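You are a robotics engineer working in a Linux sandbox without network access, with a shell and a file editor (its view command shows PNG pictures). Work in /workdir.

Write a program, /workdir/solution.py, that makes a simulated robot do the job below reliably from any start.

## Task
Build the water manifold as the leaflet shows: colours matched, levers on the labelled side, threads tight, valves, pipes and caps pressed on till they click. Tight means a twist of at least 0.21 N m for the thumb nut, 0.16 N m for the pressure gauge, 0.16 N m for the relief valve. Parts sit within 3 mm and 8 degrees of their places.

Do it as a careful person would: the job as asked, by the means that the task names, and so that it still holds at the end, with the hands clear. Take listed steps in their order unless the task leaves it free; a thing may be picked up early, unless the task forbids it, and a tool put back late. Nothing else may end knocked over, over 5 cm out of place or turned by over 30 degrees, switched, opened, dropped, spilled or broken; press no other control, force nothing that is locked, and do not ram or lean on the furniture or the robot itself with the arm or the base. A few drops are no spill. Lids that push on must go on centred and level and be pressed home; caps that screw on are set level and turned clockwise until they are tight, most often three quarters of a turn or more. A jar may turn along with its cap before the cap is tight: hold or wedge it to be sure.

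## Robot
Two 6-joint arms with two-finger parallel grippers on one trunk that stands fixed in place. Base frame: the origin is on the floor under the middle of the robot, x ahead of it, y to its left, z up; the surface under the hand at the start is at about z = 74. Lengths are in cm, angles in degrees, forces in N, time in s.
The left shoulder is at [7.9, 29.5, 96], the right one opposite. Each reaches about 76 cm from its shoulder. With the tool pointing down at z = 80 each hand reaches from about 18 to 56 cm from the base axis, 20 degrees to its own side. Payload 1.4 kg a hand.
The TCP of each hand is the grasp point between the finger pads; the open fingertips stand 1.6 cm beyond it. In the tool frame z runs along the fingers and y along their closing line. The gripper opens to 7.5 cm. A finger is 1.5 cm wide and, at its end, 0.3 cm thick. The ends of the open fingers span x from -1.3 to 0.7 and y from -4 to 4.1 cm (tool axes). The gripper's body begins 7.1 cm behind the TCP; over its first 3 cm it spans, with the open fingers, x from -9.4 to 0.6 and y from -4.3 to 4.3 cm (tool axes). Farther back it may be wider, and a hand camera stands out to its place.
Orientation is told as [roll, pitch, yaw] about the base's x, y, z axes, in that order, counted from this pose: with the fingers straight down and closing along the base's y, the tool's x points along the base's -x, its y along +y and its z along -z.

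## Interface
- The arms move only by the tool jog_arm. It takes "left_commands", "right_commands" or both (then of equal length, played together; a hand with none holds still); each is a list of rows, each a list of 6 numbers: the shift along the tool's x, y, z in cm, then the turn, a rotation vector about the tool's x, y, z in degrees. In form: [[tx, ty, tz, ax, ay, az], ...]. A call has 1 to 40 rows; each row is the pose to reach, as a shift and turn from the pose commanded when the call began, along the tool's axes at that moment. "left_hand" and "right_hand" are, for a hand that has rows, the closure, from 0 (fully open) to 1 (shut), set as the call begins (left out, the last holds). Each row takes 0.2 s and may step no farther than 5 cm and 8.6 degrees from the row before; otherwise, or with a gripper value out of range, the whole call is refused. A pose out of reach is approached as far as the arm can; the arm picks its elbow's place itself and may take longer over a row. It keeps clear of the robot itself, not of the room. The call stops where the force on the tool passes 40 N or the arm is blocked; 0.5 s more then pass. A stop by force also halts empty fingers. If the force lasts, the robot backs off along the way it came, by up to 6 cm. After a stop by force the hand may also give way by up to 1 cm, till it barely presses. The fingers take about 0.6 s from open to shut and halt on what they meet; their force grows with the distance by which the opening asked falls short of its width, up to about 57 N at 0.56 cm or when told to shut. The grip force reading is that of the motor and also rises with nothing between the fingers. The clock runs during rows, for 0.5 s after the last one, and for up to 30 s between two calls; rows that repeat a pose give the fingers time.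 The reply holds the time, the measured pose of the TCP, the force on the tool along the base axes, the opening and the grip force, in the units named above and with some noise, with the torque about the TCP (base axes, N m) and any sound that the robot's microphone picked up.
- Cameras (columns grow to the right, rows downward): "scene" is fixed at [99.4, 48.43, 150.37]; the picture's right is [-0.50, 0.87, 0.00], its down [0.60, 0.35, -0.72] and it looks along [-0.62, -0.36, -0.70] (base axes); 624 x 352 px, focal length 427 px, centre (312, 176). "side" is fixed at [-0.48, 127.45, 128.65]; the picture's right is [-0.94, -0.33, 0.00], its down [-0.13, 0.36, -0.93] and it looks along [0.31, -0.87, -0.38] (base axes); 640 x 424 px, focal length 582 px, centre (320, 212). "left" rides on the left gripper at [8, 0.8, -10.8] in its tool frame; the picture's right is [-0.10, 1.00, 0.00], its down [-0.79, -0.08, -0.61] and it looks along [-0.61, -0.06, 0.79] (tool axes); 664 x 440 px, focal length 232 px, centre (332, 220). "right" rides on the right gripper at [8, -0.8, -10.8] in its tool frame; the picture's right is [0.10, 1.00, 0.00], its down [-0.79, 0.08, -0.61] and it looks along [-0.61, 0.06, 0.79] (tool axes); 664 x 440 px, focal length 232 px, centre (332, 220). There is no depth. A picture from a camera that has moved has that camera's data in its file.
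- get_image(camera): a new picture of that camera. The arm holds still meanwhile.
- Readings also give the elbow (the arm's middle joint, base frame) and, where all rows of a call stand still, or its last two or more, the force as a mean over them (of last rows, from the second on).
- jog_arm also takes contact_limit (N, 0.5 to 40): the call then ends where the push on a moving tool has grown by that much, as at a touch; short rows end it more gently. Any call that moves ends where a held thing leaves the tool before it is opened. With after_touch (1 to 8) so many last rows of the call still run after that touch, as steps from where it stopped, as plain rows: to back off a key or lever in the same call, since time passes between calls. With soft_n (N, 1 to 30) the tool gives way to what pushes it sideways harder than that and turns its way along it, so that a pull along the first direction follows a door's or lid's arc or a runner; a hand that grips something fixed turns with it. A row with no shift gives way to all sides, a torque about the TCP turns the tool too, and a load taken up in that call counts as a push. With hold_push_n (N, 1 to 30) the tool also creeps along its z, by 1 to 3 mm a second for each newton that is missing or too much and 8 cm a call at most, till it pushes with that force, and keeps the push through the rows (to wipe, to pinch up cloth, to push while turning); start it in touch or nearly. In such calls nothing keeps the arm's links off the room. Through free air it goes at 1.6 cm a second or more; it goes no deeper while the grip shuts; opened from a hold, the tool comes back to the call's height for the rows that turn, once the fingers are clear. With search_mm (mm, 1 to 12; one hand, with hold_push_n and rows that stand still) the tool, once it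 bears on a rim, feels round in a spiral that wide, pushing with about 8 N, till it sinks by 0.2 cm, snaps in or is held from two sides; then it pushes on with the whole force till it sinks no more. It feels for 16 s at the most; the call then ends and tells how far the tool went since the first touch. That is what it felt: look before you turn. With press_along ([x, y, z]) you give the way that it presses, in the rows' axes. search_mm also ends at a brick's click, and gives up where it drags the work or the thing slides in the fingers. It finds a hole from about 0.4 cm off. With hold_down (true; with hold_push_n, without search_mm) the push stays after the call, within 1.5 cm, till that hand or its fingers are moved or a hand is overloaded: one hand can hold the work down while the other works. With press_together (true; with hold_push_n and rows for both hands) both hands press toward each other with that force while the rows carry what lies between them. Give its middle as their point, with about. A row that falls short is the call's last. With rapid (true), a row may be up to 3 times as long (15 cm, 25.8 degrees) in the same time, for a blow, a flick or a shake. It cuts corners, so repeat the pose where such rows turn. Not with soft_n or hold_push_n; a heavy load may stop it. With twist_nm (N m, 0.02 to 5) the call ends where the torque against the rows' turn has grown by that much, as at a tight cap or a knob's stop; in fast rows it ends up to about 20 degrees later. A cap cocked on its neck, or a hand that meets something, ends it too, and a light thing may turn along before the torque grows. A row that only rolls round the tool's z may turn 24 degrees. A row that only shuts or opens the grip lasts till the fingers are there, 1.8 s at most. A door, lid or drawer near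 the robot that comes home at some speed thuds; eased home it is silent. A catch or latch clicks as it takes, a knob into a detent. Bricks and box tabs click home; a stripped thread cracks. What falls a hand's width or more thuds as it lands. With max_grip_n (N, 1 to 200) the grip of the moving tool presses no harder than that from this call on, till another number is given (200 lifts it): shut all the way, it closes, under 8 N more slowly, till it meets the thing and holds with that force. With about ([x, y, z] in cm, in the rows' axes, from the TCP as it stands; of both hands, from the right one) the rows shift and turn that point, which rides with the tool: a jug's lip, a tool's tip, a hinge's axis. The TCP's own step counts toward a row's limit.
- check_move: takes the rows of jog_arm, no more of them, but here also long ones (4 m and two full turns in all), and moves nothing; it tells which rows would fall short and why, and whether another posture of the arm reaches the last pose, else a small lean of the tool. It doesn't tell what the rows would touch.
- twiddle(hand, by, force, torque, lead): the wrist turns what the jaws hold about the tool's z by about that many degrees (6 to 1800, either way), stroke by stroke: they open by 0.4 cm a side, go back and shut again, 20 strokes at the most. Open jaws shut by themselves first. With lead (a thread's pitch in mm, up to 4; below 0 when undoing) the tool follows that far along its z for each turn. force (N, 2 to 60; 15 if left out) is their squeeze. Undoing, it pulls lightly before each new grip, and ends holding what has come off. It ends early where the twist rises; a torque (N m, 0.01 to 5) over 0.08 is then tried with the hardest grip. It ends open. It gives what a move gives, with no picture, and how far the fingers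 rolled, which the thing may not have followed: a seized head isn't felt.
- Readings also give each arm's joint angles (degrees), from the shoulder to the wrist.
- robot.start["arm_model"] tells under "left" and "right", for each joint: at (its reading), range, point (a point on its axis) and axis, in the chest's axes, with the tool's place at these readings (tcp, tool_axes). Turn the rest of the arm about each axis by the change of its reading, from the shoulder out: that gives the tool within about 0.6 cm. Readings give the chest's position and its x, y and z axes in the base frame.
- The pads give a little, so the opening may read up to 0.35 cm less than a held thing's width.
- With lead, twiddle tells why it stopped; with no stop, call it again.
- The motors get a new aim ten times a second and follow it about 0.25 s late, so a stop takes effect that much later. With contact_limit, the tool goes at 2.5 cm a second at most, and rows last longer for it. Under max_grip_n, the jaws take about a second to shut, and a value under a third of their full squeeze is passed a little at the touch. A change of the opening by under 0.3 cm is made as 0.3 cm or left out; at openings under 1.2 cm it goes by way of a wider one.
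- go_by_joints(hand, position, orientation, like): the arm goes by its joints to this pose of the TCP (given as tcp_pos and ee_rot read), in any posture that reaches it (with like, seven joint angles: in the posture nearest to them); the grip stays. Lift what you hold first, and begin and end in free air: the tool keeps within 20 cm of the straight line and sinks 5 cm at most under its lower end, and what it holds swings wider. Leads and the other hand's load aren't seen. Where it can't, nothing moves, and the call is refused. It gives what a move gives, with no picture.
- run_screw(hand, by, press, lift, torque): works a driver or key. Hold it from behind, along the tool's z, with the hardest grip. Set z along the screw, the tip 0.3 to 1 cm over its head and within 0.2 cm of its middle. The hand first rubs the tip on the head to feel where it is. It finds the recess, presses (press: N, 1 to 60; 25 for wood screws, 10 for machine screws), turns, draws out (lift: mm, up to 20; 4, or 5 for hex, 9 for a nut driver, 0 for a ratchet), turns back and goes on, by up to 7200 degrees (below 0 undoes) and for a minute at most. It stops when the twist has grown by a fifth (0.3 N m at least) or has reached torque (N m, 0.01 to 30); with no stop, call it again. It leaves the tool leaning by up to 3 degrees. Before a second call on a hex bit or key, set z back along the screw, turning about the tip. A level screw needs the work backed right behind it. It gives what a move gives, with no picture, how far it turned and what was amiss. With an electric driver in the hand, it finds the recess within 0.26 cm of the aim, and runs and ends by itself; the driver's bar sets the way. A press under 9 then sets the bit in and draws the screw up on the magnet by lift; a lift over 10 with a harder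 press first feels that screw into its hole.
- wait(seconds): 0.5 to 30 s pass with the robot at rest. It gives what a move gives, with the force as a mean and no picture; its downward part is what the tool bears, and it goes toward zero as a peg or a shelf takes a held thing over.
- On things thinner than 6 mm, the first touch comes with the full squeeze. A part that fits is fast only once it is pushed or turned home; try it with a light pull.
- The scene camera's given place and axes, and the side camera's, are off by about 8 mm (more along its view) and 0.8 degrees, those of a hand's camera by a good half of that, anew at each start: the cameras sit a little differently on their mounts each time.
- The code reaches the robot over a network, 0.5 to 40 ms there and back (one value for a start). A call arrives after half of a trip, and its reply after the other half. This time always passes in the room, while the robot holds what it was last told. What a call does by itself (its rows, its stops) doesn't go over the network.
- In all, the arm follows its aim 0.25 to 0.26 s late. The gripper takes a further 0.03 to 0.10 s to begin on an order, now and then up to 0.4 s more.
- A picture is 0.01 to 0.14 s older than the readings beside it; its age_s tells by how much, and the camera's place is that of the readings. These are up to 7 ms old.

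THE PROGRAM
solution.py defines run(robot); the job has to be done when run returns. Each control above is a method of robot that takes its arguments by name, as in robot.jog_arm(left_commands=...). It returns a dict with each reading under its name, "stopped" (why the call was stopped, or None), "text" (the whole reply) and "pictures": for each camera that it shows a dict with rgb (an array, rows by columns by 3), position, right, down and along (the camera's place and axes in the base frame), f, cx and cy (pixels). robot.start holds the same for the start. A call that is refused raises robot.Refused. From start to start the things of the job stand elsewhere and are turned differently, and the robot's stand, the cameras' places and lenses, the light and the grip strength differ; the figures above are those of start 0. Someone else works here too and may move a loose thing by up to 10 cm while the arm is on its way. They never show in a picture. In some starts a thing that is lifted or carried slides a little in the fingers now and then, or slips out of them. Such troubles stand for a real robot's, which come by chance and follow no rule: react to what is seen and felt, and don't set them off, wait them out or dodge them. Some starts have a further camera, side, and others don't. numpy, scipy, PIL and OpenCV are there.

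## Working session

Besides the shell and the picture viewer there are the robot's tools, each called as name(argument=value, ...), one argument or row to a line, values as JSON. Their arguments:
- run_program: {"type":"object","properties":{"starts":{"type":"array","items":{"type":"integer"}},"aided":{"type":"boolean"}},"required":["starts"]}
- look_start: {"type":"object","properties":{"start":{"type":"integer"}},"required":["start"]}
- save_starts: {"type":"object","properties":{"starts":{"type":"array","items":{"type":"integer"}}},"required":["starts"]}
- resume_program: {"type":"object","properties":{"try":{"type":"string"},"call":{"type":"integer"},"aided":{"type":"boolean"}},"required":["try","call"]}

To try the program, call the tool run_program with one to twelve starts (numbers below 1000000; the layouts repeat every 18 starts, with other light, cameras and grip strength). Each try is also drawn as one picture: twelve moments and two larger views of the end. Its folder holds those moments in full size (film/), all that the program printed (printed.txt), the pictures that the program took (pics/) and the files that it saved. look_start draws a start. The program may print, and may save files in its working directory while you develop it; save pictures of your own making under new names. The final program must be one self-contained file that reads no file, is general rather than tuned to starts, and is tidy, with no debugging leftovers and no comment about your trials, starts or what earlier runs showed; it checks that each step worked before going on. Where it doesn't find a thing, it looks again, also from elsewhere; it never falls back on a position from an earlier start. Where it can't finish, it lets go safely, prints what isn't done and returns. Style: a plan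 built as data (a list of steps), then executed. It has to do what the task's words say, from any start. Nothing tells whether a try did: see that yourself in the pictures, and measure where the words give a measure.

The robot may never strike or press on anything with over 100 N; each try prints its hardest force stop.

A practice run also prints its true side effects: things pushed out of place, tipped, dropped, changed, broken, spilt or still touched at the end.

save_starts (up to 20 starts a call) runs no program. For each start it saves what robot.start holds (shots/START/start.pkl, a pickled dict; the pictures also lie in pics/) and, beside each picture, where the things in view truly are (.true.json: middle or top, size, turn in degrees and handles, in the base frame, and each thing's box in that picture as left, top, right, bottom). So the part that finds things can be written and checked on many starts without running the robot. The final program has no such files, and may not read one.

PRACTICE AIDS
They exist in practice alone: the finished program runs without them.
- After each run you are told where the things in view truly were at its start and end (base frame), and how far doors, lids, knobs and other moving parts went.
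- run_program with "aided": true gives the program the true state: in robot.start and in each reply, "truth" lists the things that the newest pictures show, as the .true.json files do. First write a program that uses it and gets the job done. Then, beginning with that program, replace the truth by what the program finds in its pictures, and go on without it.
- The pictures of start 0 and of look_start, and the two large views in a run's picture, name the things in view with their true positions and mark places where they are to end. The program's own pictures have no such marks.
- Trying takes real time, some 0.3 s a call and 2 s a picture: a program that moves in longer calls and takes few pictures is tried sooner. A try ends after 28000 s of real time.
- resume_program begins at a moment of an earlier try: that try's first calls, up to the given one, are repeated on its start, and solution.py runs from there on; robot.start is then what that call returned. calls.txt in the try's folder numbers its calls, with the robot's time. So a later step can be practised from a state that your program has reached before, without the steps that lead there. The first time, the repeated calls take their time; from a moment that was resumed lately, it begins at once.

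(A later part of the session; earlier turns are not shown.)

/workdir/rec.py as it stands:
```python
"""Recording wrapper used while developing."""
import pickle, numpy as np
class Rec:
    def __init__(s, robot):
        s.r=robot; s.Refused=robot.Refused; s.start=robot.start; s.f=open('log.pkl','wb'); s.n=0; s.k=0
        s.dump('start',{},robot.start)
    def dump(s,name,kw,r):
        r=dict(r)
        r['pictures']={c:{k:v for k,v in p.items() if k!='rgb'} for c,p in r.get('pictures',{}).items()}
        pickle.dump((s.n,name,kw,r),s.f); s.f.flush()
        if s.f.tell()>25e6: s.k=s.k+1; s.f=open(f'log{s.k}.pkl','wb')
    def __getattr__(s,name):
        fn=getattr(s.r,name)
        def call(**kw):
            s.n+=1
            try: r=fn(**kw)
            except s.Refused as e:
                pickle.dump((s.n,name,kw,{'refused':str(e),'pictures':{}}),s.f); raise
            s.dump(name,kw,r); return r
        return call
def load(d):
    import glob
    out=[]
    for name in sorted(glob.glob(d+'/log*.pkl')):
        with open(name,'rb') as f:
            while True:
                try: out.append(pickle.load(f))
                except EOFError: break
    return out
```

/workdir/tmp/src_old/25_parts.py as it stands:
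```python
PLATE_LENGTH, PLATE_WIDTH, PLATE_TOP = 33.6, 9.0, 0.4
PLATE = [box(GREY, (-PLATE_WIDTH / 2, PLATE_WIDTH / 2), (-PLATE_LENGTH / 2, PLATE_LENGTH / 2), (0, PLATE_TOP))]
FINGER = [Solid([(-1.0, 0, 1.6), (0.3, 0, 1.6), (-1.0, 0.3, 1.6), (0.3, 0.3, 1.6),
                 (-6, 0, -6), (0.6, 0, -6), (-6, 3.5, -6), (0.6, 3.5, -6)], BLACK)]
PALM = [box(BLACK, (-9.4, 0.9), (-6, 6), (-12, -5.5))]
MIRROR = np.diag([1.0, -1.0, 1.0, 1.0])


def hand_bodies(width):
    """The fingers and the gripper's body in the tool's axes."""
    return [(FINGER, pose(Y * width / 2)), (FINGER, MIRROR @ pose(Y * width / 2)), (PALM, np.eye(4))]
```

```bash
cd /workdir && cat tmp/raw.py; ./py - <<'E'
import rec,re
for run,ns in (('032_start94',(1912,1992)),('032_start96',(824,))):
    L=rec.load('runs/'+run)
    for n in ns:
        x=L[n]; s='left' if 'left_commands' in x[2] else 'right'
        print(run,n,{k:(v[-1] if isinstance(v,list) else v) for k,v in x[2].items()},x[3][s+'_tcp_pos'],x[3][s+'_ee_rot'],[l for l in x[3]['text'].split('\n') if 'short' in l])
E
./py tmp/raw.py 032_start94 r 1919 1929; sed -n 1,80p src/25_parts.py
```

```text
import sys,rec,numpy as np
np.set_printoptions(precision=1,suppress=True,linewidth=200)
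run,side,a,b=sys.argv[1],{'l':'left','r':'right'}[sys.argv[2]],int(sys.argv[3]),int(sys.argv[4])
for n,name,kw,r in rec.load('runs/'+run):
    if a<=n<=b and side+'_tcp_pos' in r and name!='get_image':
        rows=kw.get(side+'_commands'); 
        t=[l for l in r['text'].split('\n') if not l.startswith(('left_','right_','time','chest'))]
        print(n,name[:4],rows and (len(rows),np.array(rows[-1])),{k:round(v,2) for k,v in kw.items() if 'comm' not in k},np.array(r[side+'_tcp_pos']),np.array(r[side+'_ee_rot']),'J',np.array(r[side+'_joint angles'])[[0,1,3,4,5,6]].round(),'F',np.array(r[side+'_ft_force']).round(),r[side+'_width'],' '.join(t)[:300])
032_start94 1912 {'right_commands': [-1.5009467361991966, -0.1593630240618964, 6.542050805794304, 0.00444803444695057, 0.012300687634031695, 0.002004981294895504], 'right_hand': 0.4838097046563491} [22.54, -39.69, 80.24] [0.7, 13.1, -83.5] ["right hand out of reach, approached as far as the arm can: row 4 (row 4: the arm would meet the robot's body; short by 1.1 cm and 0.0 degrees)"]
032_start94 1992 {'right_commands': [-1.5650677036237788, -0.37399574935770374, 6.617377313751305, -0.022950756765345536, -0.011568980321204956, -0.0016399367134940256], 'right_hand': 0.29714303798968256} [22.54, -39.63, 80.71] [0.7, 13.0, -83.4] ["right hand out of reach, approached as far as the arm can: row 4 (row 4: the arm would meet the robot's body; short by 1.5 cm and 0.0 degrees)"]
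032_start96 824 {'left_commands': [20.432498919795194, -33.67636706623277, -16.814082488518576, -17.253054895776543, 42.3265149908912, 142.9131999203713]} [29.64, 14.03, 93.3] [-2.1, 49.4, -113.4] ['left hand out of reach, approached as far as the arm can: row 29 (row 29: joint 4 at its end (1 is at the shoulder); short by 0.5 cm and 1.0 degrees)']
1919 jog_ (1, array([ 0. , -0.5,  0.3,  0.2, -0.2,  0.1])) {} [ 40.4 -43.7  78.4] [  2.3 -12.4 -53.4] J [-23.  32. 110.  26.  94.  29.] F [ 1. -0.  0.] 5.28 right joints allow a turn about the tool's z of: [90.0, -150.0]
1920 wait None {'seconds': 0.5} [ 40.4 -43.7  78.4] [  2.3 -12.4 -53.4] J [-23.  32. 110.  26.  94.  29.] F [-0.  1.  1.] 5.28 
1922 jog_ (4, array([ 0.4, -0.1,  2.1, -0. , -0. , -0. ])) {} [ 40.5 -43.9  77.1] [  2.4 -12.7 -53.4] J [-23.  34. 111.  23.  94.  29.] F [-2.  2.  6.] 5.28 right joints allow a turn about the tool's z of: [90.0, -150.0]
1923 jog_ (1, array([ 0.3, -0.1,  0.6,  0.2,  0.1,  0.1])) {} [ 40.5 -43.9  77. ] [  2.5 -12.8 -53.4] J [-23.  34. 111.  23.  94.  29.] F [0. 1. 9.] 5.28 right joints allow a turn about the tool's z of: [90.0, -150.0]
1924 jog_ (1, array([ 0.3, -0.1,  0.5,  0.3,  0.1,  0.1])) {} [ 40.5 -43.9  77. ] [  2.2 -13.  -53.6] J [-23.  34. 111.  23.  95.  30.] F [-0.  2. 12.] 5.28 right joints allow a turn about the tool's z of: [90.0, -150.0]
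1925 jog_ (1, array([ 0.3, -0. ,  0.5,  0.1,  0.3, -0.1])) {} [ 40.5 -43.9  76.9] [  1.9 -13.2 -53.5] J [-23.  34. 111.  23.  95.  30.] F [-4.  3. 17.] 5.28 right joints allow a turn about the tool's z of: [90.0, -150.0]
1926 jog_ (1, array([ 0.3, -0. ,  0.4, -0. ,  0.4, -0. ])) {} [ 40.5 -43.8  76.9] [  1.5 -13.6 -53.2] J [-23.  34. 111.  22.  96.  30.] F [ 0.  1. 19.] 5.28 right joints allow a turn about the tool's z of: [90.0, -150.0]
1927 jog_ (3, array([-1.5,  0.8, -2.7, -0.2, -1.9, -0.7])) {} [ 40.6 -43.7  77. ] [  1.4 -13.5 -53. ] J [-22.  34. 111.  23.  96.  30.] F [-2.  2.  2.] 5.28 right joints allow a turn about the tool's z of: [90.0, -150.0]
1928 jog_ (2, array([-0. ,  0.1, -0.2,  0.1,  0.1, -0.2])) {'right_hand': 0.16} [ 40.8 -43.6  77.1] [  1.5 -13.7 -53. ] J [-22.  34. 111.  23.  96.  30.] F [-2.  1. -1.] 6.29 right joints allow a turn about the tool's z of: [90.0, -150.0]
1929 jog_ (6, array([-1.2,  0.1, -4.9, -0. ,  0. ,  0. ])) {} [ 40.6 -43.4  81.6] [  1.1 -13.  -52.5] J [-22.  28. 107.  33.  96.  30.] F [-1. -0. -3.] 6.29 right joints allow a turn about the tool's z of: [90.0, -150.0]
# ---------------------------------------------------------------- the things of the job and the hand

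@dataclass
class Grip:
    """A place at which the fingers may take a part: their tips pass it by the depth.

    Turns are directions of the closing line in degrees, and the offset moves the place along it.
    Leans are the least and the greatest angle, in degrees, by which the fingers may point away from the part's foot.
    An endwise grip closes along the part's axis; its turns are the directions from which the fingers come.
    What stands out beside the place by no more than the bulge may come between the fingers.
    """
    height: float
    width: float
    depth: float
    turns: tuple = (0,)
    offset: float = 0.0
    cost: float = 0.0
    leans: tuple = (0, 140)
    endwise: bool = False
    bulge: float = 0.06


@dataclass(eq=False)
class Kind:
    """A sort of part. Its z axis points up once it is fitted, and its origin is the middle of its foot."""
    name: str
    solids: list
    grips: list = ()
    rests: list = ()
    keyed: bool = False

    def __post_init__(self):
        self.corners = np.vstack([solid.corners for solid in self.solids])
        self.height = self.corners[:, 2].max()
        self.middle, self.squat = Z * self.height / 2, self.height < 4.5
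        self.reach = np.linalg.norm(self.corners - self.middle, axis=1).max()
        self.skin = np.vstack([solid.skin(max(0.6, self.reach / 20)) for solid in self.solids])
        self.rests = [self.resting(*angles) for angles in [(0, 0), *self.rests]]
        self.faces = {}

    def resting(self, tilt, spin=0):
        """The pose in which the part, tilted by so many degrees, touches the floor with its middle over the origin."""
        rotation = about(Y, tilt * DEG) @ about(Z, spin * DEG)
        return pose(-turned(rotation, self.middle) * [1, 1, 0] - Z * (self.corners @ rotation[2]).min(), rotation)

    def propped(self, frame):
        """Whether the part could keep this pose only by leaning on something."""
        ups = np.array([rest[2, :3] for rest in self.rests])
        apart = angle_between(ups, frame[2, :3]) if self.keyed else angle_between(ups, Z) - angle_between(frame[2, :3], Z)
        return abs(apart).min() > 7 * DEG

    def face(self, direction):
        """Points that stand for the part as seen along a direction, with their colours, and points just around it."""
        key = tuple(np.round(direction * 8).astype(int))
        if key not in self.faces:
            along = unit(np.array(key, float))
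            axes = np.linalg.svd(along[None])[2][1:]
            cell = min(math.sqrt(ConvexHull(self.skin @ axes.T).volume / 90), 0.6)
            ticks = cell * np.arange(-int(self.reach / cell) - 2, int(self.reach / cell) + 3)
            points = self.middle + np.c_[tuple(combinations(ticks, ticks))] @ axes
            eye = self.middle - 300 * along
            depth, colour = cast([(self.solids, np.eye(4))], eye, unit(points - eye))
            hit = np.isfinite(depth)
            apart, (rows, columns) = ndimage.distance_transform_edt(~hit.reshape(len(ticks), -1), return_indices=True)
            ring, nearest = (apart.ravel() > 1) & (apart.ravel() <= 2), (rows * len(ticks) + columns).ravel()
            points = eye + unit(points - eye) * depth[nearest, None]
            inner, ring = hit & (colour != SHINY), np.flatnonzero(ring & (colour[nearest] != SHINY))[::2]
            points[inner] -= 0.08 * unit((points[inner] - self.middle) @ axes.T @ axes)
            colours = np.r_[np.where(colour == BRASS, POLISHED, colour)[inner], colour[nearest[ring]]]
            self.faces[key] = np.vstack([points[inner], points[ring]]), colours, inner.sum(), inner.sum() * cell ** 2
        return self.faces[key]


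PLATE_LENGTH, PLATE_WIDTH, PLATE_TOP, STUD_TOP, STUD_SPAN = 33.5, 8.86, 0.8, 5.5, 15.21
TAB, BAR_TOP, PORT_TOP, STUB_TOP, STUB_SPAN = 0.42, 2.8, 4.3, 4.0, 11.28
PORTS = np.array([1.5, 0.5, -0.5, -1.5]) * 4.505
LABELLED = {"blue": BLUE, "red": RED, "white": WHITE, "green": GREEN}

PLATE = [box(GREY, (-PLATE_WIDTH / 2, PLATE_WIDTH / 2), (-PLATE_LENGTH / 2, PLATE_LENGTH / 2),
             (PLATE_TOP - 0.1, PLATE_TOP))]
```

```bash
cd /workdir && sed -n 94,184p src/25_parts.py; for s in 92 95; do echo == $s; grep -a "TROUBLE\|DROP\|PUT\|examined\|!!\|found\|TIME" runs/032_start$s/dbg.txt | awk -F'[][]' '$2>125' | sed 's/  */ /g; s/\[ /[/g' | grep -v "found" | cut -c1-150 | head -90; done
```

```text
    [Grip(3.7, 5.97, 0.65, (0, 180), leans=(0, 30))], keyed=True)
SPACER = Kind("spacer sleeve", [lathe(BLACK, (2.17, 0), (2.17, 2.2))], [Grip(1.3, 2.17, 0.7)], [(90, 0)])
NUT = Kind("thumb nut", [lathe(BRASS, (2.76, 0.58), (2.76, 1.6), sides=12), lathe(BRASS, (1.6, 0), (1.6, 0.58))],
           [Grip(1.2, 2.72, 0.45, leans=(0, 125)), Grip(0.68, 2.72, 0.35, leans=(130, 180))],
           [(180, 0), (90, 0), (46, 0)])
GAUGE = Kind("pressure gauge", [
    lathe(BLACK, (4.25, 2.4), (4.55, 2.55), (4.55, 4.1), (4.35, 4.4), sides=32),
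    lathe(BRIGHT, (4.07, 4.3), (4.07, 4.42), sides=32),
    lathe(BRASS, (2.08, 0), (2.08, 2.4), sides=6)],
    [Grip(3.4, 4.55, 0.9, leans=(0, 115)), Grip(2.95, 4.55, 0.6, leans=(120, 180))], [(180, 0), (90, 0), (63, 0)])
RELIEF = Kind("relief valve", [
    lathe(BRASS, (1.98, 0), (1.98, 1.5)),
    lathe(BRASS, (2.19, 1.5), (2.19, 3.8)),
    lathe(YELLOW, (2.75, 3.8), (2.75, 5.28), (2.16, 5.58))],
    [Grip(4.5, 2.75, 0.8), Grip(2.3, 2.19, 0.5, cost=2.0, leans=(60, 120)),
     Grip(2.79, 5.58, 0.55, (0, 5, 10), cost=2.0, endwise=True)], [(83.6, 0)])
CAP = Kind("test cap", [lathe(BLACK, (2.66, 0), (2.66, 1.84), (2.0, 2.2))],
           [Grip(1.1, 2.66, 0.65, leans=(0, 180))], [(90, 0), (180, 0)])
VALVES = {name: Kind(f"{name} lever valve", [
    lathe(BRASS, (2.34, 0), (2.34, 5.0)),
    box(colour, (-2.25, -1.65), (-0.57, 0.57), (1.39, 4.5))],
    [Grip(3.8, 2.34, 0.9, (0, 180)), Grip(3.6, 3.42, 0.8, (90, 270), -0.54, 0.3),
     Grip(3.6, 3.49, 0.7, (74, 106, 254, 286), -0.57, 0.6), Grip(3.8, 2.34, 0.7, (25, 155, 205, 335), cost=1.5),
     Grip(2.5, 5.0, 0.55, range(4, 360, 10), cost=1.5, endwise=True)], [(90, 106), (90, -106)], keyed=True)
    for name, colour in LABELLED.items()}
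PIPES = {name: Kind(f"{name} pipe", [
    lathe(colour, (1.55, 0), (1.55, 5.0)),
    lathe(BRASS, (2.26, 5.0), (2.26, 5.55), sides=6),
    lathe(BRASS, (1.8, 5.55), (1.8, 6.8), (1.6, 6.9))],
    [Grip(6.25, 1.8, 0.5, leans=(0, 110), bulge=0.25), Grip(3.2, 1.55, 0.45, cost=0.6),
     Grip(3.45, 6.9, 0.15, (0, 5, 10), cost=2.5, endwise=True)], [(88, 30)])
    for name, colour in LABELLED.items()}
LEVERS = {kind: Kind("lever", [Solid(kind.solids[0].corners, SHINY), kind.solids[1]]) for kind in VALVES.values()}
STOCK = {BAR: 1, SPACER: 2, NUT: 2, GAUGE: 1, RELIEF: 1, CAP: 4,
         **{kind: 1 for kind in [*VALVES.values(), *PIPES.values()]}}

TRAY_LENGTH, TRAY_WIDTH, TRAY_FLOOR, TRAY_RIM = 28.0, 25.0, 0.4, 1.25
TRAY = [box(WOOD, (-14, 14), (-12.5, 12.5), (0, TRAY_FLOOR)),
        *[box(WOOD, (13.6 * k, 14 * k), (-12.5, 12.5), (0, TRAY_RIM)) for k in (1, -1)],
        *[box(WOOD, (-14, 14), (12.1 * k, 12.5 * k), (0, TRAY_RIM)) for k in (1, -1)]]
PEG_ROWS = {1: [(8.0, 2.83, 1.4, 1.7), (8.0, 8.5, 1.4, 1.7), (-0.9, 6.0, 0.85, 1.6), (-8.5, 6.0, 0.85, 1.6)],
            -1: [(8.5, 2.8, 1.15, 2.2), (8.5, 8.4, 1.15, 2.2), (-8.0, 5.1, 1.25, 1.3)]}
PEGS = {side: [lathe(WOOD, (width, 0), (width, height), sides=10, at=pose((x, y * k, 0)))
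               for x, y, width, height in rows for k in (1, -1)] for side, rows in PEG_ROWS.items()}
BEAM_FRONT = 16.3
TRUNK = [box(BLACK, (-8, BEAM_FRONT), (-42.5, 42.5), (78, 85.9)), box(BLACK, (-8, 1), (-4, 4), (85, 150)),
         *[lathe(BLACK, (11, 85), (11, 102), sides=10, at=pose((6, y, 0))) for y in (30, -30)]]
# The room round its own body that the robot keeps the hands out of, as the motors tell their poses.
KEPT_OUT = [box(BLACK, (-8, BEAM_FRONT + 0.6), (-43.5, 43.5), (78, 86.5)),
            *[lathe(BLACK, (13, 85), (13, 104), sides=16, at=pose((6, y, 0))) for y in (30, -30)]]
LEAFLET_WIDTH, LEAFLET_HEIGHT, LEAFLET_SLOPE = 42.6, 27.0, 0.5
UNSEEN = [box(WOOD, (0, 90), (-80, 80), (TABLE, TABLE + 7))]

OPEN, FINGERTIP, PAD_MIDDLE = 7.5, 1.62, -0.25


def finger(front, backs):
    """A finger's pieces from its tip on, given where its front edge is and where its back edge is at each cut."""
    cuts = list(zip((FINGERTIP, -1.12, -3.8, -5.2, -6.4), backs, (0.25, 0.75, 1.85, 2.5, 3.0), (0.25, 0.4, 0.8, 1.2, 1.5)))
    return [Solid([corner for z, back, front_y, back_y in pair
                   for corner in [(front, 0, z), (front, front_y, z), (back, 0, z), (back, back_y, z)]], BLACK)
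            for pair in zip(cuts, cuts[1:])]


FINGER = finger(0.55, (-0.56, -2.98, -6.0, -9.4, -9.4))
FINGER_ROOM = finger(0.65, (-0.72, -4.0, -7.3, -9.4, -9.4))
PALM = [box(BLACK, (-9.4, 0.7), (-4.8, 4.8), (-9.0, -6.4))]
MIRROR = np.diag([1.0, -1.0, 1.0, 1.0])


def hand_bodies(width):
    """The fingers and the gripper's body in the tool's axes."""
    return [(FINGER, pose(Y * width / 2)), (FINGER, MIRROR @ pose(Y * width / 2)), (PALM, np.eye(4))]


def balls(points, radius):
    return np.c_[points, np.full(len(points), radius)]


FINGER_BALLS = np.vstack([balls(solid.skin(spacing), radius) for solid, spacing, radius
                          in zip(FINGER_ROOM, (0.45, 0.8, 1.2, 1.2), (0.0, 0.15, 0.3, 0.3))])
BODY_BALLS = np.vstack([balls(PALM[0].skin(1.6), 0.5), balls([(-4.4, 0, z) for z in (-11, -14, -17)], 3.8),
                        balls([(x, 0, -11.7) for x in (0, 2, 4, 6)], 1.5), balls([(8.7, 0, -11.6)], 3.0)])


def hand_balls(width):
    """Balls that cover the hand, as rows of place and radius in the tool's axes."""
    finger = FINGER_BALLS + [0, width / 2, 0, 0]
    return np.vstack([finger, finger * [1, -1, 1, 1], BODY_BALLS])


== 92
[141] DROP white lever valve [53.75 42. 78.44] tilt 58
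[144] TROUBLE drop 0 white lever valve the white lever valve slipped out of the left hand 
[174] DROP white lever valve [46.98 41.2 78.76] tilt 89
[177] TROUBLE drop 0 white lever valve the white lever valve slipped out of the left hand 
[226] TROUBLE drop 0 white lever valve the white lever valve is not where it was 
[284] TROUBLE drop 0 white lever valve the white lever valve is not where it was 
[403] PUT TRUE [42.7, -3.5, 77.4] tilt 0
[425] DROP test cap [40.71 -11.07 77.72] tilt 13
[428] TROUBLE drop 1 test cap the test cap slipped out of the right hand 
[456] examined test cap [40.52 -6.54 75.27] tilt 0 0.81 TRUE [39.4, -6.5, 75.1] tilt 180
[474] DROP test cap [35.75 -12.76 78.3 ] tilt 30
[477] TROUBLE drop 1 test cap the test cap slipped out of the left hand 
[500] examined test cap [35.05 -16.26 75.72] tilt 90 0.59 TRUE [33.4, -15.3, 75.7] tilt 88
[568] examined test cap [35.68 17.55 75.31] tilt 0 0.97 
[601] PUT TRUE [47.7, -3.5, 76.0] tilt 180
[623] DROP pressure gauge [33.92 -18.19 77.81] tilt 1
[626] TROUBLE drop 2 pressure gauge the pressure gauge slipped out of the right hand 
[651] examined pressure gauge [35.67 -10.03 77.17] tilt 146 propped 0.7 
[669] DROP pressure gauge [36.04 -11.06 82.23] tilt 145
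[672] TROUBLE drop 2 pressure gauge the pressure gauge slipped out of the right hand 
[697] examined pressure gauge [35.73 -14.66 76.63] tilt 180 0.72 
[716] TROUBLE drop 2 pressure gauge the fingers did not shut on the pressure gauge as they should 
[722] TROUBLE drop 2 pressure gauge the pressure gauge is not where it was 
[745] examined pressure gauge [40.57 -18.29 76.66] tilt 180 0.73 
[785] examined pressure gauge [41.59 6.56 77.04] tilt 90 0.68 
[820] PUT 
[842] DROP green lever valve [39.05 46.4 78.98] tilt 101
[845] TROUBLE drop 3 green lever valve the green lever valve slipped out of the left hand 
[877] DROP green lever valve [38.78 48.63 78.42] tilt 58
[880] TROUBLE drop 3 green lever valve the green lever valve slipped out of the left hand 
[899] TROUBLE drop 3 green lever valve the green lever valve looks different from near 
[937] TROUBLE drop 3 green lever valve the green lever valve looks different from near 
[976] TROUBLE drop 3 green lever valve the fingers did not shut on the green lever valve as they should 
[994] TROUBLE drop 3 green lever valve the fingers did not shut on the green lever valve as they should 
[1005] TROUBLE drop 3 green lever valve the fingers did not shut on the green lever valve as they should 
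[1080] DROP white pipe [51.75 -19.63 78.05] tilt 30
[1083] TROUBLE drop 4 white pipe the white pipe slipped out of the right hand 
[1115] DROP white pipe [53.27 -19.35 78.36] tilt 57
[1118] TROUBLE drop 4 white pipe the white pipe slipped out of the right hand 
[1169] PUT TRUE [43.2, 5.2, 78.4] tilt 0
[1187] DROP spacer sleeve [36.47 45.95 78.15] tilt 30
[1190] TROUBLE drop 5 spacer sleeve the spacer sleeve slipped out of the left hand 
[1215] examined spacer sleeve [36.67 43.03 75.39] tilt 90 0.94 TRUE [38.4, 43.6, 75.4] tilt 90
[1232] DROP spacer sleeve [35.68 47.49 79.94] tilt 134
[1235] TROUBLE drop 5 spacer sleeve the spacer sleeve slipped out of the left hand 
[1260] examined spacer sleeve [32.75 45.37 75.4 ] tilt 90 0.95 TRUE [34.8, 46.1, 75.4] tilt 90
[1305] examined spacer sleeve [41.2 25.14 76. ] tilt 0 0.83 TRUE [42.0, 25.5, 76.0] tilt 0
[1339] PUT TRUE [47.7, 4.8, 76.0] tilt 0
[1355] DROP test cap [46.51 -10.8 77.79] tilt 1
[1358] TROUBLE drop 6 test cap the test cap slipped out of the right hand 
[1383] examined test cap [47.28 -9.93 75.36] tilt 0 0.79 TRUE [46.1, -10.2, 75.1] tilt 180
[1407] DROP test cap [39.42 -10.82 78.24] tilt 29
[1410] TROUBLE drop 6 test cap the test cap slipped out of the left hand 
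[1434] examined test cap [32.59 -12.58 75.09] tilt 0 0.86 TRUE [31.3, -11.9, 75.1] tilt 0
[1450] TROUBLE drop 6 test cap the fingers do not get down to the test cap 
[1462] examined test cap [32.61 -12.59 75.07] tilt 0 0.86 TRUE [31.3, -11.9, 75.1] tilt 0
[1479] TROUBLE drop 6 test cap the fingers do not get down to the test cap 
[1491] examined test cap [47.7 -34.7 75.4] tilt 0 1.0 TRUE [45.2, -35.0, 75.5] tilt 0
[1562] PUT TRUE [42.7, 9.3, 76.0] tilt 0
[1583] DROP thumb nut [34.38 27.55 77.33] tilt 14
[1586] TROUBLE drop 7 thumb nut the thumb nut slipped out of the left hand 
[1614] examined thumb nut [36. 23.83 74.76] tilt 180 0.89 TRUE [36.7, 24.6, 74.8] tilt 180
[1634] DROP thumb nut [33.4 28.53 78.78] tilt 179
[1637] TROUBLE drop 7 thumb nut the thumb nut slipped out of the left hand 
[1662] examined thumb nut [33.5 28.38 75.68] tilt 88 0.45 TRUE [34.3, 29.3, 76.2] tilt 180
[1704] examined thumb nut [34.24 33.49 75.17] tilt 180 0.88 TRUE [35.7, 34.1, 75.2] tilt 180
[1738] TIME UP
== 95
[140] DROP red pipe [23.02 -30.67 78.37] tilt 70
[143] TROUBLE drop 0 red pipe the red pipe slipped out of the right hand 
[175] DROP red pipe [23.29 -32.27 78.36] tilt 58
[178] TROUBLE drop 0 red pipe the red pipe slipped out of the right hand 
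[255] PUT TRUE [29.2, -4.6, 75.4] tilt 97
[276] DROP relief valve [24.04 -28.3 78.06] tilt 54
[279] TROUBLE drop 1 relief valve the relief valve slipped out of the right hand 
[312] DROP relief valve [25.57 -35.91 78.61] tilt 84
[315] TROUBLE drop 1 relief valve the relief valve slipped out of the right hand 
[340] examined relief valve [24.85 -32.7 76.58] tilt 102 propped 0.79 
[397] PUT 
[411] DROP red lever valve [39.1 55.2 78.75] tilt 89
[414] TROUBLE drop 2 red lever valve the red lever valve slipped out of the left hand 
[448] DROP red lever valve [35.16 58.99 78.54] tilt 89
[451] TROUBLE drop 2 red lever valve the red lever valve slipped out of the left hand 
[554] PUT TRUE [32.7, 0.7, 77.4] tilt 0
[569] DROP thumb nut [25.45 55.56 77.83] tilt 14
[572] TROUBLE drop 3 thumb nut the thumb nut slipped out of the left hand 
[597] examined thumb nut [24.06 58.75 74.91] tilt 180 0.95 TRUE [23.6, 56.5, 74.8] tilt 180
[618] DROP thumb nut [26.14 55.72 79.51] tilt 135
[621] TROUBLE drop 3 thumb nut the thumb nut slipped out of the left hand 
[646] TROUBLE drop 3 thumb nut the thumb nut is not where it was 
[663] TROUBLE drop 3 thumb nut the thumb nut is not where it was 
[683] TROUBLE drop 3 thumb nut the thumb nut is not where it was 
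[700] examined thumb nut [23.88 57.53 74.87] tilt 180 0.94 TRUE [23.5, 55.3, 74.8] tilt 180
[735] examined thumb nut [28. 10.89 75.33] tilt 90 0.86 TRUE [27.8, 8.8, 75.3] tilt 90
[776] examined thumb nut [32.04 10.81 76.17] tilt 90 0.56 TRUE [32.0, 9.0, 76.0] tilt 47
[786] TROUBLE drop 3 thumb nut the fingers did not shut on the thumb nut as they should 
[791] TROUBLE drop 3 thumb nut the thumb nut is not where it was 
[833] DROP blue pipe [40.2 -18.76 77.94] tilt 30
[836] TROUBLE drop 4 blue pipe the blue pipe slipped out of the right hand 
[866] DROP blue pipe [41.19 -19.49 78.15] tilt 58
[869] TROUBLE drop 4 blue pipe the blue pipe slipped out of the right hand 
[950] PUT TRUE [33.3, 4.8, 78.3] tilt 0
[1027] DROP white lever valve [39.27 50.7 81.67] tilt 133
[1030] TROUBLE drop 5 white lever valve the white lever valve slipped out of the left hand 
[1055] examined white lever valve [39.66 50.02 76.44] tilt 75 propped 0.76 TRUE [39.3, 47.4, 76.0] tilt 75
[1077] DROP white lever valve [39.99 53.45 78.26] tilt 70
[1080] TROUBLE drop 5 white lever valve the white lever valve slipped out of the left hand 
[1131] TROUBLE drop 5 white lever valve the white lever valve is not where it was 
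[1151] TROUBLE drop 5 white lever valve the white lever valve is not where it was 
[1171] TROUBLE drop 5 white lever valve the white lever valve is not where it was 
[1225] !! left stopped in row 2 (left hand): the held thing left the tool; the commanded pose is now the measured one [-2.4 1.3 -1.1]
[1225] TROUBLE drop 5 white lever valve the white lever valve slipped out of the left hand 
[1301] TROUBLE drop 5 white lever valve the white lever valve is not where it was 
[1321] TROUBLE drop 6 test cap no arm can bring the test cap to its place 
[1321] TROUBLE drop 6 test cap no arm can bring the test cap to its place 
[1321] TROUBLE drop 6 test cap no arm can bring the test cap to its place 
[1321] TROUBLE drop 6 test cap no arm can bring the test cap to its place 
[1321] TROUBLE drop 6 test cap no arm can bring the test cap to its place 
[1321] TROUBLE drop 6 test cap no arm can bring the test cap to its place 
[1321] TROUBLE drop 6 test cap no arm can bring the test cap to its place 
[1336] DROP pressure gauge [25.94 -8.57 77.72] tilt 15
[1339] TROUBLE drop 7 pressure gauge the pressure gauge slipped out of the left hand 
[1365] examined pressure gauge [27.52 -5.36 76.32] tilt 90 0.67 
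[1382] DROP pressure gauge [25.54 -12.27 79.76] tilt 88
[1385] TROUBLE drop 7 pressure gauge the pressure gauge slipped out of the left hand 
[1408] examined pressure gauge [24.45 -12.37 76.47] tilt 63 0.71 
[1448] examined pressure gauge [39.1 10.51 76.76] tilt 63 0.64 
[1476] PUT 
[1490] DROP green lever valve [38.12 54.83 78.58] tilt 90
[1493] TROUBLE drop 8 green lever valve the green lever valve slipped out of the left hand 
[1521] TROUBLE drop 8 green lever valve the green lever valve had to be pushed into the open first 
[1549] TROUBLE drop 8 green lever valve the fingers do not get down to the green lever valve 
[1560] examined green lever valve [41.38 52.51 75.92] tilt 90 0.74 TRUE [41.4, 50.6, 75.4] tilt 90
[1576] DROP green lever valve [35.37 58.41 78.78] tilt 90
[1579] TROUBLE drop 8 green lever valve the green lever valve slipped out of the left hand 
[1604] examined green lever valve [36.36 56.6 76.59] tilt 62 propped 0.8 TRUE [36.3, 54.6, 76.1] tilt 61
[1620] !! left stopped in row 4 (left hand): the held thing left the tool; the commanded pose is now the measured one [-0.7 0.1 0.4]
[1620] TROUBLE drop 8 green lever valve the green lever valve slipped out of the left hand 
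[1671] TROUBLE drop 8 green lever valve the fingers did not shut on the green lever valve as they should 
[1688] TROUBLE drop 8 green lever valve the fingers did not shut on the green lever valve as they should 
[1707] DROP white pipe [38.84 -18.56 77.82] tilt 15
[1710] TROUBLE drop 9 white pipe the white pipe slipped out of the right hand 
[1760] TIME UP
```

```bash
cd /workdir && cat src/35_detect.py
```

```text
# ---------------------------------------------------------------- finding parts

SPINS = pose(rotation=about(Z, -15 * DEG * np.arange(24)))


def lattice(step, count):
    """Level shifts on a square grid, the shortest first."""
    shifts = np.c_[tuple(combinations(*[step * np.arange(-count, count + 1)] * 2, [0]))]
    return shifts[np.argsort(dot(shifts, shifts))]


def likeness(shot, kind, frame, mask, shifts=np.zeros((1, 3))):
    """How much a picture looks like a part at a pose, for each of some shifts of it.

    Gives the agreement (1 at best), the share of the part that is in view, and its area in square cm.
    """
    centre = apply(frame, kind.middle) + shifts.mean(0)
    points, colours, count, area = kind.face(unit(centre - shot.origin) @ frame[:3, :3])
    local = ((apply(frame, points) - shot.origin) @ shot.camera[:3, :3]).astype(np.float32)
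    local = local + (shifts @ shot.camera[:3, :3]).astype(np.float32)[:, None]
    columns, rows = shot.cells(shot.centre + shot.focal * local[..., :2] / np.maximum(local[..., 2:], 0.5))
    shown = mask[rows, columns]
    odds = shot.palette.table[colours, shot.shades[rows, columns]] * shown / np.float32(255)
    seen, spill = shown[:, :count].sum(1) / max(count, 1), odds[:, count:].sum(1) / (shown[:, count:].sum(1) + 1)
    return 2 * odds[:, :count].sum(1) / max(count, 1) - seen * (1 + spill * (0.6 + spill)), seen, area


def best_shots(shots, point, count=3):
    """The few pictures that show a place best."""
    near = point + np.array([[0, 0, 0], [2, 0, 0], [-2, 0, 0], [0, 2, 0], [0, -2, 0], [0, 0, 2]])
    seen = [shot for shot in shots if shot.shows(near).sum() >= 4]
    return sorted(seen, key=lambda shot: size(point - shot.origin) ** 2 / max(shot.origin[2] - point[2], 1)
                  + 5 * (~shot.shows(near)).sum())[:count]


def postures(kind, tumbled):
    """The ways in which a part may rest, each with its middle over the origin. Squat parts stand unless tumbled."""
    count = 90 if kind is BAR else 16
    for rest in kind.rests[:1] if kind.squat and not tumbled else kind.rests:
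        level = abs(rest[2, 2]) > 0.99
        for yaw in np.arange(1 if level and not kind.keyed else count) * 2 * math.pi / count:
            yield pose(rotation=about(Z, yaw)) @ rest


def polish(shot, kind, frame, mask):
    """Slides and turns a part on its floor till the picture fits best."""
    level = abs(frame[2, 2]) > 0.99 and not kind.keyed
    for step in (0.25, 0.12):
        shifts = lattice(step, 2)
        turns = [0] if level else step / kind.reach * np.array([0, -1, 1, -2, 2])
        frames = [swing(about(Z, yaw), apply(frame, kind.middle)) @ frame for yaw in turns]
        scores = np.array([likeness(shot, kind, each, mask, shifts)[0] for each in frames])
        best, shift = np.unravel_index(scores.argmax(), scores.shape)
        frame = shifted(frames[best], shifts[shift])
    return frame


def turn_lever(shot, kind, frame, mask):
    """Turns a valve about its axis till its lever is where the picture shows it. Other parts stay as they are."""
    if kind not in VALVES.values():
        return frame
    turns = np.arange(-60, 61, 5) * DEG
    frames = frame @ pose(rotation=about(Z, turns))
    return frames[np.argmax([likeness(shot, kind, each, mask)[0][0] for each in frames] - 0.15 * abs(turns))]


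class Sighting:
    """A part as it may be seen in some pictures. Each picture's pose is a little off, so each has its own frame."""

    def __init__(self, kind, frame, shot, shots, masks):
        self.kind, self.frames = kind, {shot: polish(shot, kind, frame, masks[shot])}
        frame, shifts = self.frames[shot], lattice(0.25, 4)
        for other in best_shots(shots, apply(frame, kind.middle)):
            if other is not shot:
                scores = likeness(other, kind, frame, masks[other], shifts)[0] - 0.15 * dot(shifts, shifts)
                self.frames[other] = shifted(frame, shifts[scores.argmax()])
        self.part, self.edges = Part(kind, frame), None
        self.weigh(masks)

    def weigh(self, masks):
        agreement, seen, area = np.array([np.hstack(likeness(shot, self.kind, frame, masks[shot]))
                                          for shot, frame in self.frames.items()]).T
        self.share = agreement.sum() / max(seen.sum(), 0.8, 0.5 * len(seen))
        self.worth = max(self.share, 0) * area.mean() * (1 if self.edges is None else 0.2 + 0.8 * self.edges)
        self.worth *= 0.75 if self.kind.propped(self.part.frame) else 1 if self.part.frame[2, 2] > 0.9 else 0.9
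        if self.kind.squat:
            centres = np.array([apply(frame, self.kind.middle)[:2] for frame in self.frames.values()])
            distance = np.mean([size(shot.origin - self.part.centre) for shot in self.frames])
            self.worth /= 1 + centres.var(0).sum() / (0.025 * distance) ** 2

    def trace(self, masks, others):
        """Fits the part to its edges in each picture and notes how many of them are where they should be."""
        fits = {shot: refine([shot], self.kind.solids, frame, rest_spread(self.kind, frame, up=0.2), others, (3, 1.5))
                for shot, frame in self.frames.items()}
        self.edges = sum(fit.hits for fit in fits.values()) / (1 + sum(fit.total for fit in fits.values()))
        self.frames = {shot: fit.frame for shot, fit in fits.items()}
        self.part.frame = self.frames[best_shots(self.frames, self.part.centre)[0] if len(fits) > 1 else next(iter(fits))]
        self.weigh(masks)


def proposals(shots, kind, places, masks, tumbled):
    """Likely sightings of a part with its middle over some of these places."""
    found, frames = [], list(postures(kind, tumbled))
    tiles = np.unique(np.floor(places[:, :2] / 6), axis=0, return_inverse=True)[1].ravel()
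    for tile in np.unique(tiles):
        shifts = places[tiles == tile]
        for shot in best_shots(shots, shifts.mean(0) + Z, 2):
            scores = np.array([likeness(shot, kind, frame, masks[shot], shifts)[0] for frame in frames])
            for _ in range(4):
                best, shift = np.unravel_index(scores.argmax(), scores.shape)
                if scores[best, shift] < 0.1:
                    break
                found.append(Sighting(kind, shifted(frames[best], shifts[shift]), shot, shots, masks))
                alike = np.array([frame[:3, 2] @ frames[best][:3, 2] > 0.5 and (frame[:3, 0] @ frames[best][:3, 0] > 0.3
                                                                               or not kind.keyed) for frame in frames])
                scores[np.ix_(alike, np.linalg.norm(shifts - shifts[shift], axis=1) < 1.8)] = -1
    return found


def propped_proposals(shots, kind, places, masks, others):
    """Likely sightings of a part that leans on something, in pictures taken from all round some places."""
    found, shifts = [], np.vstack([places, places + 0.6 * Z])
    frames = [pose(rotation=about(Z, yaw * DEG)) @ kind.resting(tilt, spin) for tilt in range(15, 180, 15)
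              for spin in range(0, 360, 30 if kind.keyed else 360) for yaw in range(0, 360, 20)]
    scores = np.array([sum(likeness(shot, kind, frame, masks[shot], shifts)[0] for shot in shots) for frame in frames])
    for best in np.argsort(-scores.max(1))[:12]:
        frame = shifted(frames[best], shifts[scores[best].argmax()])
        spread = carried(spreads(10, 10, 0.3, 0.3), apply(frame, kind.middle), frame[:3, 3])
        found.append(Sighting(kind, refine(shots, kind.solids, frame, spread, others, (8, 5, 3)).frame, shots[1], shots, masks))
    return found


def hints(shots, masks, colour, places):
    """Which places of a level grid have this colour somewhere above them."""
    best = 0
    for height in (1.0, 2.2, 3.6):
        points = places + Z * height
        shown = np.array([shot.shows(points, masks[shot]) & (np.linalg.norm(points - shot.origin, axis=-1) < 45)
                          for shot in shots])
        odds = np.array([shot.odds_at(colour, shot.project(points)) for shot in shots])
        best = np.maximum(best, (odds * shown).sum(0) / np.maximum(shown.sum(0), 1))
    return best > 0.35


def overlap(first, second):
    """Whether two parts' solids run deep into each other."""
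    if size(first.centre - second.centre) > first.kind.reach + second.kind.reach:
        return False
    for a, b in ((first, second), (second, first)):
        points = apply(inverse(b.frame) @ a.frame, np.vstack([a.kind.skin, a.kind.middle]))
        if min(solid.distance(points).min() for solid in b.kind.solids) < -0.55:
            return True
    return False


def find_parts(shots, scene, area, tumbled, propped=None):
    """Looks for the missing parts in the area that some places span. One kind may be sought in any pose at all."""
    cell, known, wanted = 0.45, scene.parts, scene.missing()
    places = np.stack(np.meshgrid(*(np.arange(area[:, k].min() - 1, area[:, k].max() + 1, cell) for k in (0, 1)), [0],
                                  indexing="ij"), -1)[:, :, 0]
    places[..., 2] = scene.floor(places)
    others = [part.body for part in known] + scene.leaflet + [scene.beam]
    masks = {shot: shot.open * (1 - shot.cover(others)) for shot in shots}
    colours = {kind: {solid.colour for solid in kind.solids} - {SHINY} for kind in wanted}
    apart = {colour: cell * ndimage.distance_transform_edt(~hints(shots, masks, colour, places))
             for colour in set().union(*colours.values())}
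    candidates = []
    for kind in wanted:
        distances = np.sort([apart[colour] for colour in colours[kind]], axis=0)
        near = (distances[0] < 0.5) & (distances[:2].max(0) < kind.reach - 0.3)
        if kind is BAR:
            near = (apart[BRIGHT] < 0.4) & (apart[COPPER] < 5)
        candidates += proposals(shots, kind, places[near], masks, tumbled)
        if kind is propped and near.any():
            candidates += propped_proposals(shots, kind, places[near], masks, others)
    found = []
    while candidates := [each for each in candidates if each.share > 0.25]:
        best = max(candidates, key=lambda each: each.worth)
        part = best.part
        if sum(each.kind is part.kind for each in found) >= wanted[part.kind] or any(
                overlap(part, other) for other in [*known, *found]):
            candidates.remove(best)
            continue
        if best.edges is None:
            best.trace(masks, [each.body for each in [*known, *found]])
            continue
        candidates.remove(best)
        log('  found', part.kind.name, part.centre, part.frame[2, 2].round(2), round(best.share, 2), round(best.edges, 2))
        for shot in shots:
            masks[shot] = masks[shot] * (1 - shot.cover([(part.kind.solids, best.frames.get(shot, part.frame))]))
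        for each in candidates:
            if size(each.part.centre - part.centre) < each.kind.reach + part.kind.reach + 4:
                each.weigh(masks)
        part.edges, part.unsure = best.edges, best.edges < 0.5 or tumbled and part.kind.squat
        found.append(part)
    return found


def clear_view(shot, scene, part):
    """The pixels of a picture in which nothing can stand before a part."""
    nearer = [other.body for other in scene.parts
              if size(other.centre - shot.origin) < size(part.centre - shot.origin) - 1]
    return shot.open * (1 - shot.cover(nearer + [scene.beam] * int(shot.origin[0] < part.centre[0])))


def track(shots, scene, part, slack=1.2, edges=0.6):
    """Corrects a resting part's pose by close pictures. Gives whether it is there, or None if it is out of view.

    Where its colours do not show, as in the fingers' shade, this share of its edges has to.
    """
    kind, others = part.kind, [scene.beam, *scene.bodies(part)]
    mask, shifts = clear_view(shots[-1], scene, part), lattice(slack / 5, 5)
    agreement, seen, _ = likeness(shots[-1], kind, part.frame, mask, shifts)
    if seen[0] < 0.5:
        return None
    found = polish(shots[-1], kind, shifted(part.frame, shifts[(agreement - 0.1 * dot(shifts, shifts)).argmax()]), mask)
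    good = []
    for frame in (part.frame, found):
        fit = refine(shots, kind.solids, frame, rest_spread(kind, frame, up=0.3), others, (5, 3, 2, 1.5))
        agreement, seen, _ = likeness(shots[-1], kind, fit.frame, mask)
        log('  track', kind.name, (agreement[0] / max(seen[0], 0.5)).round(2), round(fit.share, 2), fit.hits, tw(part.frame, fit.frame)) if size(part.centre - shots[-1].origin) < 23 and slack != 1.0 else 0
        if fit.share > (0.35 if agreement[0] > 0.2 * seen[0] else edges):
            good.append((fit.share + 0.5 * agreement[0], fit.frame))
    if good:
        frame = max(good, key=lambda each: each[0])[1]
        part.frame = pose(frame[:3, 3], (part.frame if part.mounted else frame)[:3, :3])
    return bool(good)


def second_thought(shot, scene, part):
    """Gives a part another colour or turns it round if a close picture fits that better. Tells if it did."""
    kind, frame = part.kind, part.frame
    if kind.squat or kind.propped(frame):
        return False
    family = next((list(kinds.values()) for kinds in (VALVES, PIPES) if kind in kinds.values()), [kind])
    if abs(frame[2, 2]) < 0.5:
        frames = [frame, frame @ swing(about(X, math.pi), kind.middle) if kind.keyed
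                  else swing(about(Z, math.pi), part.centre) @ frame]
    else:
        frames = frame @ SPINS if kind.keyed else [frame]
    mask = clear_view(shot, scene, part)
    rivals = [(other, each if kind.keyed else polish(shot, other, each, mask)) for other in family for each in frames]
    scores = np.array([likeness(shot, other, each, mask)[0][0] + likeness(shot, LEVERS.get(other, other), each, mask)[0][0]
                       for other, each in rivals]) / 2
    log('  rivals', scores.reshape(len(family), -1).max(1), scores.reshape(len(family), -1)[family.index(kind)][:4]) if len(scores) > 1 else 0
    if scores.max() < max(scores[family.index(kind) * len(frames)] + 0.1, 0.3):
        return False
    part.kind, part.frame = rivals[scores.argmax()]
    return True


def rest_spread(kind, frame, across=0.4, up=0.12):
    """How far a resting part may be from a rough pose."""
    upright = abs(frame[2, 2]) > 0.99
    spin = 2 if kind is BAR else 12
    spread = spreads(4 if kind.propped(frame) else 0.3, 0.01 if upright and not kind.keyed else spin, across, up)
    return carried(spread, apply(frame, kind.middle), frame[:3, 3])
```

```bash
cd /workdir && W=170 ./lg 032_start92 177 330 "step\|sink\|press\|checkpoint" | head -50; W=170 ./lg 032_start95 1080 1175 "step\|sink\|press\|checkpoint" | head -50
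```

```text
[177] TROUBLE drop 0 white lever valve the white lever valve slipped out of the left hand 
[193] found white lever valve [46.12 43.29 75.62] 0.0 0.87 0.63
[193] survey 4 missing [] trays {1: array([1.5 , -7.25, 32. ]), -1: array([-0. , -3.75, -32.5 ])}
[193] carry white lever valve [46.12 43.29 75.62] 0.0 l w5.0 -10>-10 stop[43. 5.]
[196] track white lever valve 0.08 0.06 7 [-0. -0. -3.82 -0.03 0.21 0.05]
[196] track white lever valve 0.57 0.47 34 [0.01 0. -3.75 0.95 0.85 -0.08]
[196] rivals [-0.2 -0.19 -0.22 -0.18] [-0.27 -0.22]
[200] track white lever valve 0.55 0.49 76 [-0.01 -0. 1.45 0.08 0.04 -0.05]
[200] track white lever valve 0.55 0.5 78 [-0.01 -0. 1.49 0.1 0.05 -0.08]
[204] down [-0.1 0.55 0.34 -0.01 -0.05 0.06] open 7.5 F[4. 1. -1.]
[205] shut 4.97 5.0 [0.02 -0.02 -0.06 0.2 -0.03 0.1 ]
[209] held 33 0.28 [-0.35 -3.48 0.58 -0.19 -0. -0.13] | other 38 [-0.3 15.03 0.37 -0.35 -0. 0.07] 4.97
[212] held 44 0.37 [-0.27 -0.09 0.43 0.02 -0. 0. ] | other 44 [-0.34 15.79 0.42 -0.21 -0.01 0.37] 4.97
[223] carry white lever valve [42.17 7.22 75.97] 0.0 l w3.49 -45>45
[226] track white lever valve -0.86 0.0 0 [0. 0. 0. 0. 0. 0.]
[226] track white lever valve -0.82 0.0 0 [-0. 0. -4.68 -0.45 -0.28 0. ]
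[226] TROUBLE drop 0 white lever valve the white lever valve is not where it was 
[246] found white lever valve [35.99 6.75 75.23] -0.0 0.68 0.63
[246] survey 5 missing [] trays {1: array([1.5 , -7.25, 32. ]), -1: array([-0. , -3.75, -32.5 ])}
[246] carry white lever valve [35.99 6.75 75.23] -0.0 r w3.49 -10>-10 stop[39. -1.]
[249] track white lever valve 0.64 0.56 84 [0.01 -0.02 -0.61 0.21 -0.19 -0.01]
[249] track white lever valve 0.64 0.56 84 [0.01 -0.02 -0.61 0.21 -0.19 -0.01]
[249] rivals [-0.26 -0.27 0.31 -0.27] [0.25 0.31]
[253] track white lever valve 0.57 0.5 155 [0.04 -0.06 0.53 -0.05 -0.03 0.06]
[253] track white lever valve 0.58 0.5 153 [0.04 -0.05 0.58 -0.07 -0.03 0.07]
[261] down [0.18 -0.03 0.02 -0.03 0.06 0.08] open 6.1 F[2. 0. -0.]
[262] shut 3.46 3.49 [0.18 -0.03 0.02 0.01 0.08 0.12]
[266] held 77 0.63 [-0.6 0.58 -0.19 -0. -0. 0.11] | other 69 [-0.47 2.49 -0.19 0.1 -0. 0.03] 3.46
[269] held 64 0.52 [0.09 -0.02 0.17 0.02 -0.01 -0.02] | other 48 [0.58 4.29 0.35 -0.26 -0.05 0.96] 3.46
[280] carry white lever valve [36.54 -0.51 75.17] 0.0 l w3.49 -45>45
[284] track white lever valve 0.06 0.46 66 [0. 0.03 -0.35 -0.1 0.13 -0.17]
[284] track white lever valve 0.1 0.29 41 [-0.02 -0.02 -0.03 -0.51 0.34 -0.03]
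[284] TROUBLE drop 0 white lever valve the white lever valve is not where it was 
[304] found white lever valve [36.53 -0.64 75.15] 0.0 0.71 0.77
[304] survey 5 missing [] trays {1: array([1.5 , -7.25, 32. ]), -1: array([-0. , -3.75, -32.5 ])}
[304] carry white lever valve [36.53 -0.64 75.18] 0.0 l w3.49 -5>-5 stop[43. 10.]
[308] track white lever valve 0.71 0.73 124 [-0.01 0. 0.07 -0.05 0.02 -0. ]
[308] track white lever valve 0.71 0.74 125 [-0.01 0.01 0.07 -0.05 0.02 -0. ]
[308] rivals [-0.24 -0.24 0.37 -0.24] [0.37 0.33]
[312] track white lever valve 0.73 0.73 256 [-0.04 -0.03 0.34 0.01 -0.02 0.01]
[312] track white lever valve 0.73 0.71 252 [-0.04 -0.03 0.35 0. -0.02 0.01]
[317] down [-0.01 -0.01 0.12 0.06 0.03 0.03] open 6.1 F[-0. 1. -1.]
[318] shut 3.46 3.49 [-0. -0.01 0.11 -0.01 0.05 -0.03]
[322] held 139 0.79 [-1.08 -0.16 0.27 -0.03 -0. 0.04] | other 95 [-1.02 7.51 -0.01 -0.08 -0.01 -0.19] 3.46
[325] held 104 0.59 [0.84 -0.02 0.01 0. 0.01 0.01] | other 97 [0.51 3.81 0.23 -0.22 0.02 -0.06] 3.46
[1080] TROUBLE drop 5 white lever valve the white lever valve slipped out of the left hand 
[1096] stale spacer sleeve [20.26 47.51 75.62]
[1096] found white lever valve [39.21 52.71 75.61] -0.0 0.76 0.53
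[1096] survey 4 missing ['spacer sleeve'] trays {1: array([0. , -5.25, 32.5 ]), -1: array([0. , -5.5 , -32.75])}
[1096] carry white lever valve [39.21 52.71 75.61] -0.0 l w3.49 0>0 stop[42. 21.]
[1099] track white lever valve 0.72 0.54 76 [0.02 0.01 -3.03 0.27 0.19 0.17]
[1099] track white lever valve 0.74 0.55 77 [0.01 0.01 -3.83 0.32 0.17 0.14]
[1099] rivals [-0.23 -0.23 0.43 -0.23] [0.43 0.08]
[1104] track white lever valve 0.71 0.49 146 [0.01 0.02 0.86 -0.07 -0.01 0.1 ]
[1104] track white lever valve 0.69 0.48 142 [0.03 0.01 1.15 -0.06 0.01 0.07]
[1109] down [0.13 -0.26 0.34 -0.01 0.07 0.02] open 5.3 F[-1. -1. -0.]
[1110] shut 3.38 3.49 [0.09 -0.17 0.24 -0.03 0.04 0.01]
[1114] held 59 0.49 [0.15 0.24 0.09 -0.02 -0.01 0.02] | other 72 [0.05 12.25 0.07 -0.15 -0.02 0.32] 3.38
[1117] held 44 0.36 [0.22 0.11 0.32 0. -0.04 0.01] | other 62 [0.33 12.6 0.29 -0.11 -0.05 0.32] 3.38
[1128] carry white lever valve [39.87 23.08 75.97] 0.0 l w3.49 -45>45 stop[40. 23.]u
[1131] track white lever valve -0.01 0.17 24 [0. 0.02 -6.72 -0.1 -0.23 -0.04]
[1131] track white lever valve 0.18 0.33 46 [0.02 0.06 1.79 0.26 0.6 -0.03]
[1131] TROUBLE drop 5 white lever valve the white lever valve is not where it was 
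[1148] found white lever valve [39.52 24.13 76.06] -0.0 0.65 0.84
[1148] survey 5 missing ['spacer sleeve'] trays {1: array([0. , -5.25, 32.5 ]), -1: array([0. , -5.5 , -32.75])}
[1148] carry white lever valve [39.52 24.13 76.06] -0.0 l w3.49 -45>45 stop[40. 23.]u
[1151] track white lever valve 0.14 0.34 47 [-0.05 -0.07 -0.83 -0.09 0.01 0.16]
[1151] track white lever valve 0.1 0.22 30 [-0.05 -0.03 -4.54 -0.08 -0.42 -0.01]
[1151] TROUBLE drop 5 white lever valve the white lever valve is not where it was 
[1168] found white lever valve [39.8 24.03 76. ] -0.0 0.58 0.85
[1168] survey 5 missing ['spacer sleeve'] trays {1: array([0. , -5.25, 32.5 ]), -1: array([0. , -5.5 , -32.75])}
[1168] carry white lever valve [39.8 24.03 76. ] -0.0 l w3.49 -45>45 stop[40. 23.]u
[1171] track white lever valve 0.1 0.18 23 [-0.01 -0.01 2.39 0.02 0.04 -0.01]
[1171] track white lever valve 0.17 0.26 36 [-0.01 -0. -5.01 -0.25 -0.64 -0.06]
[1171] TROUBLE drop 5 white lever valve the white lever valve is not where it was 
```

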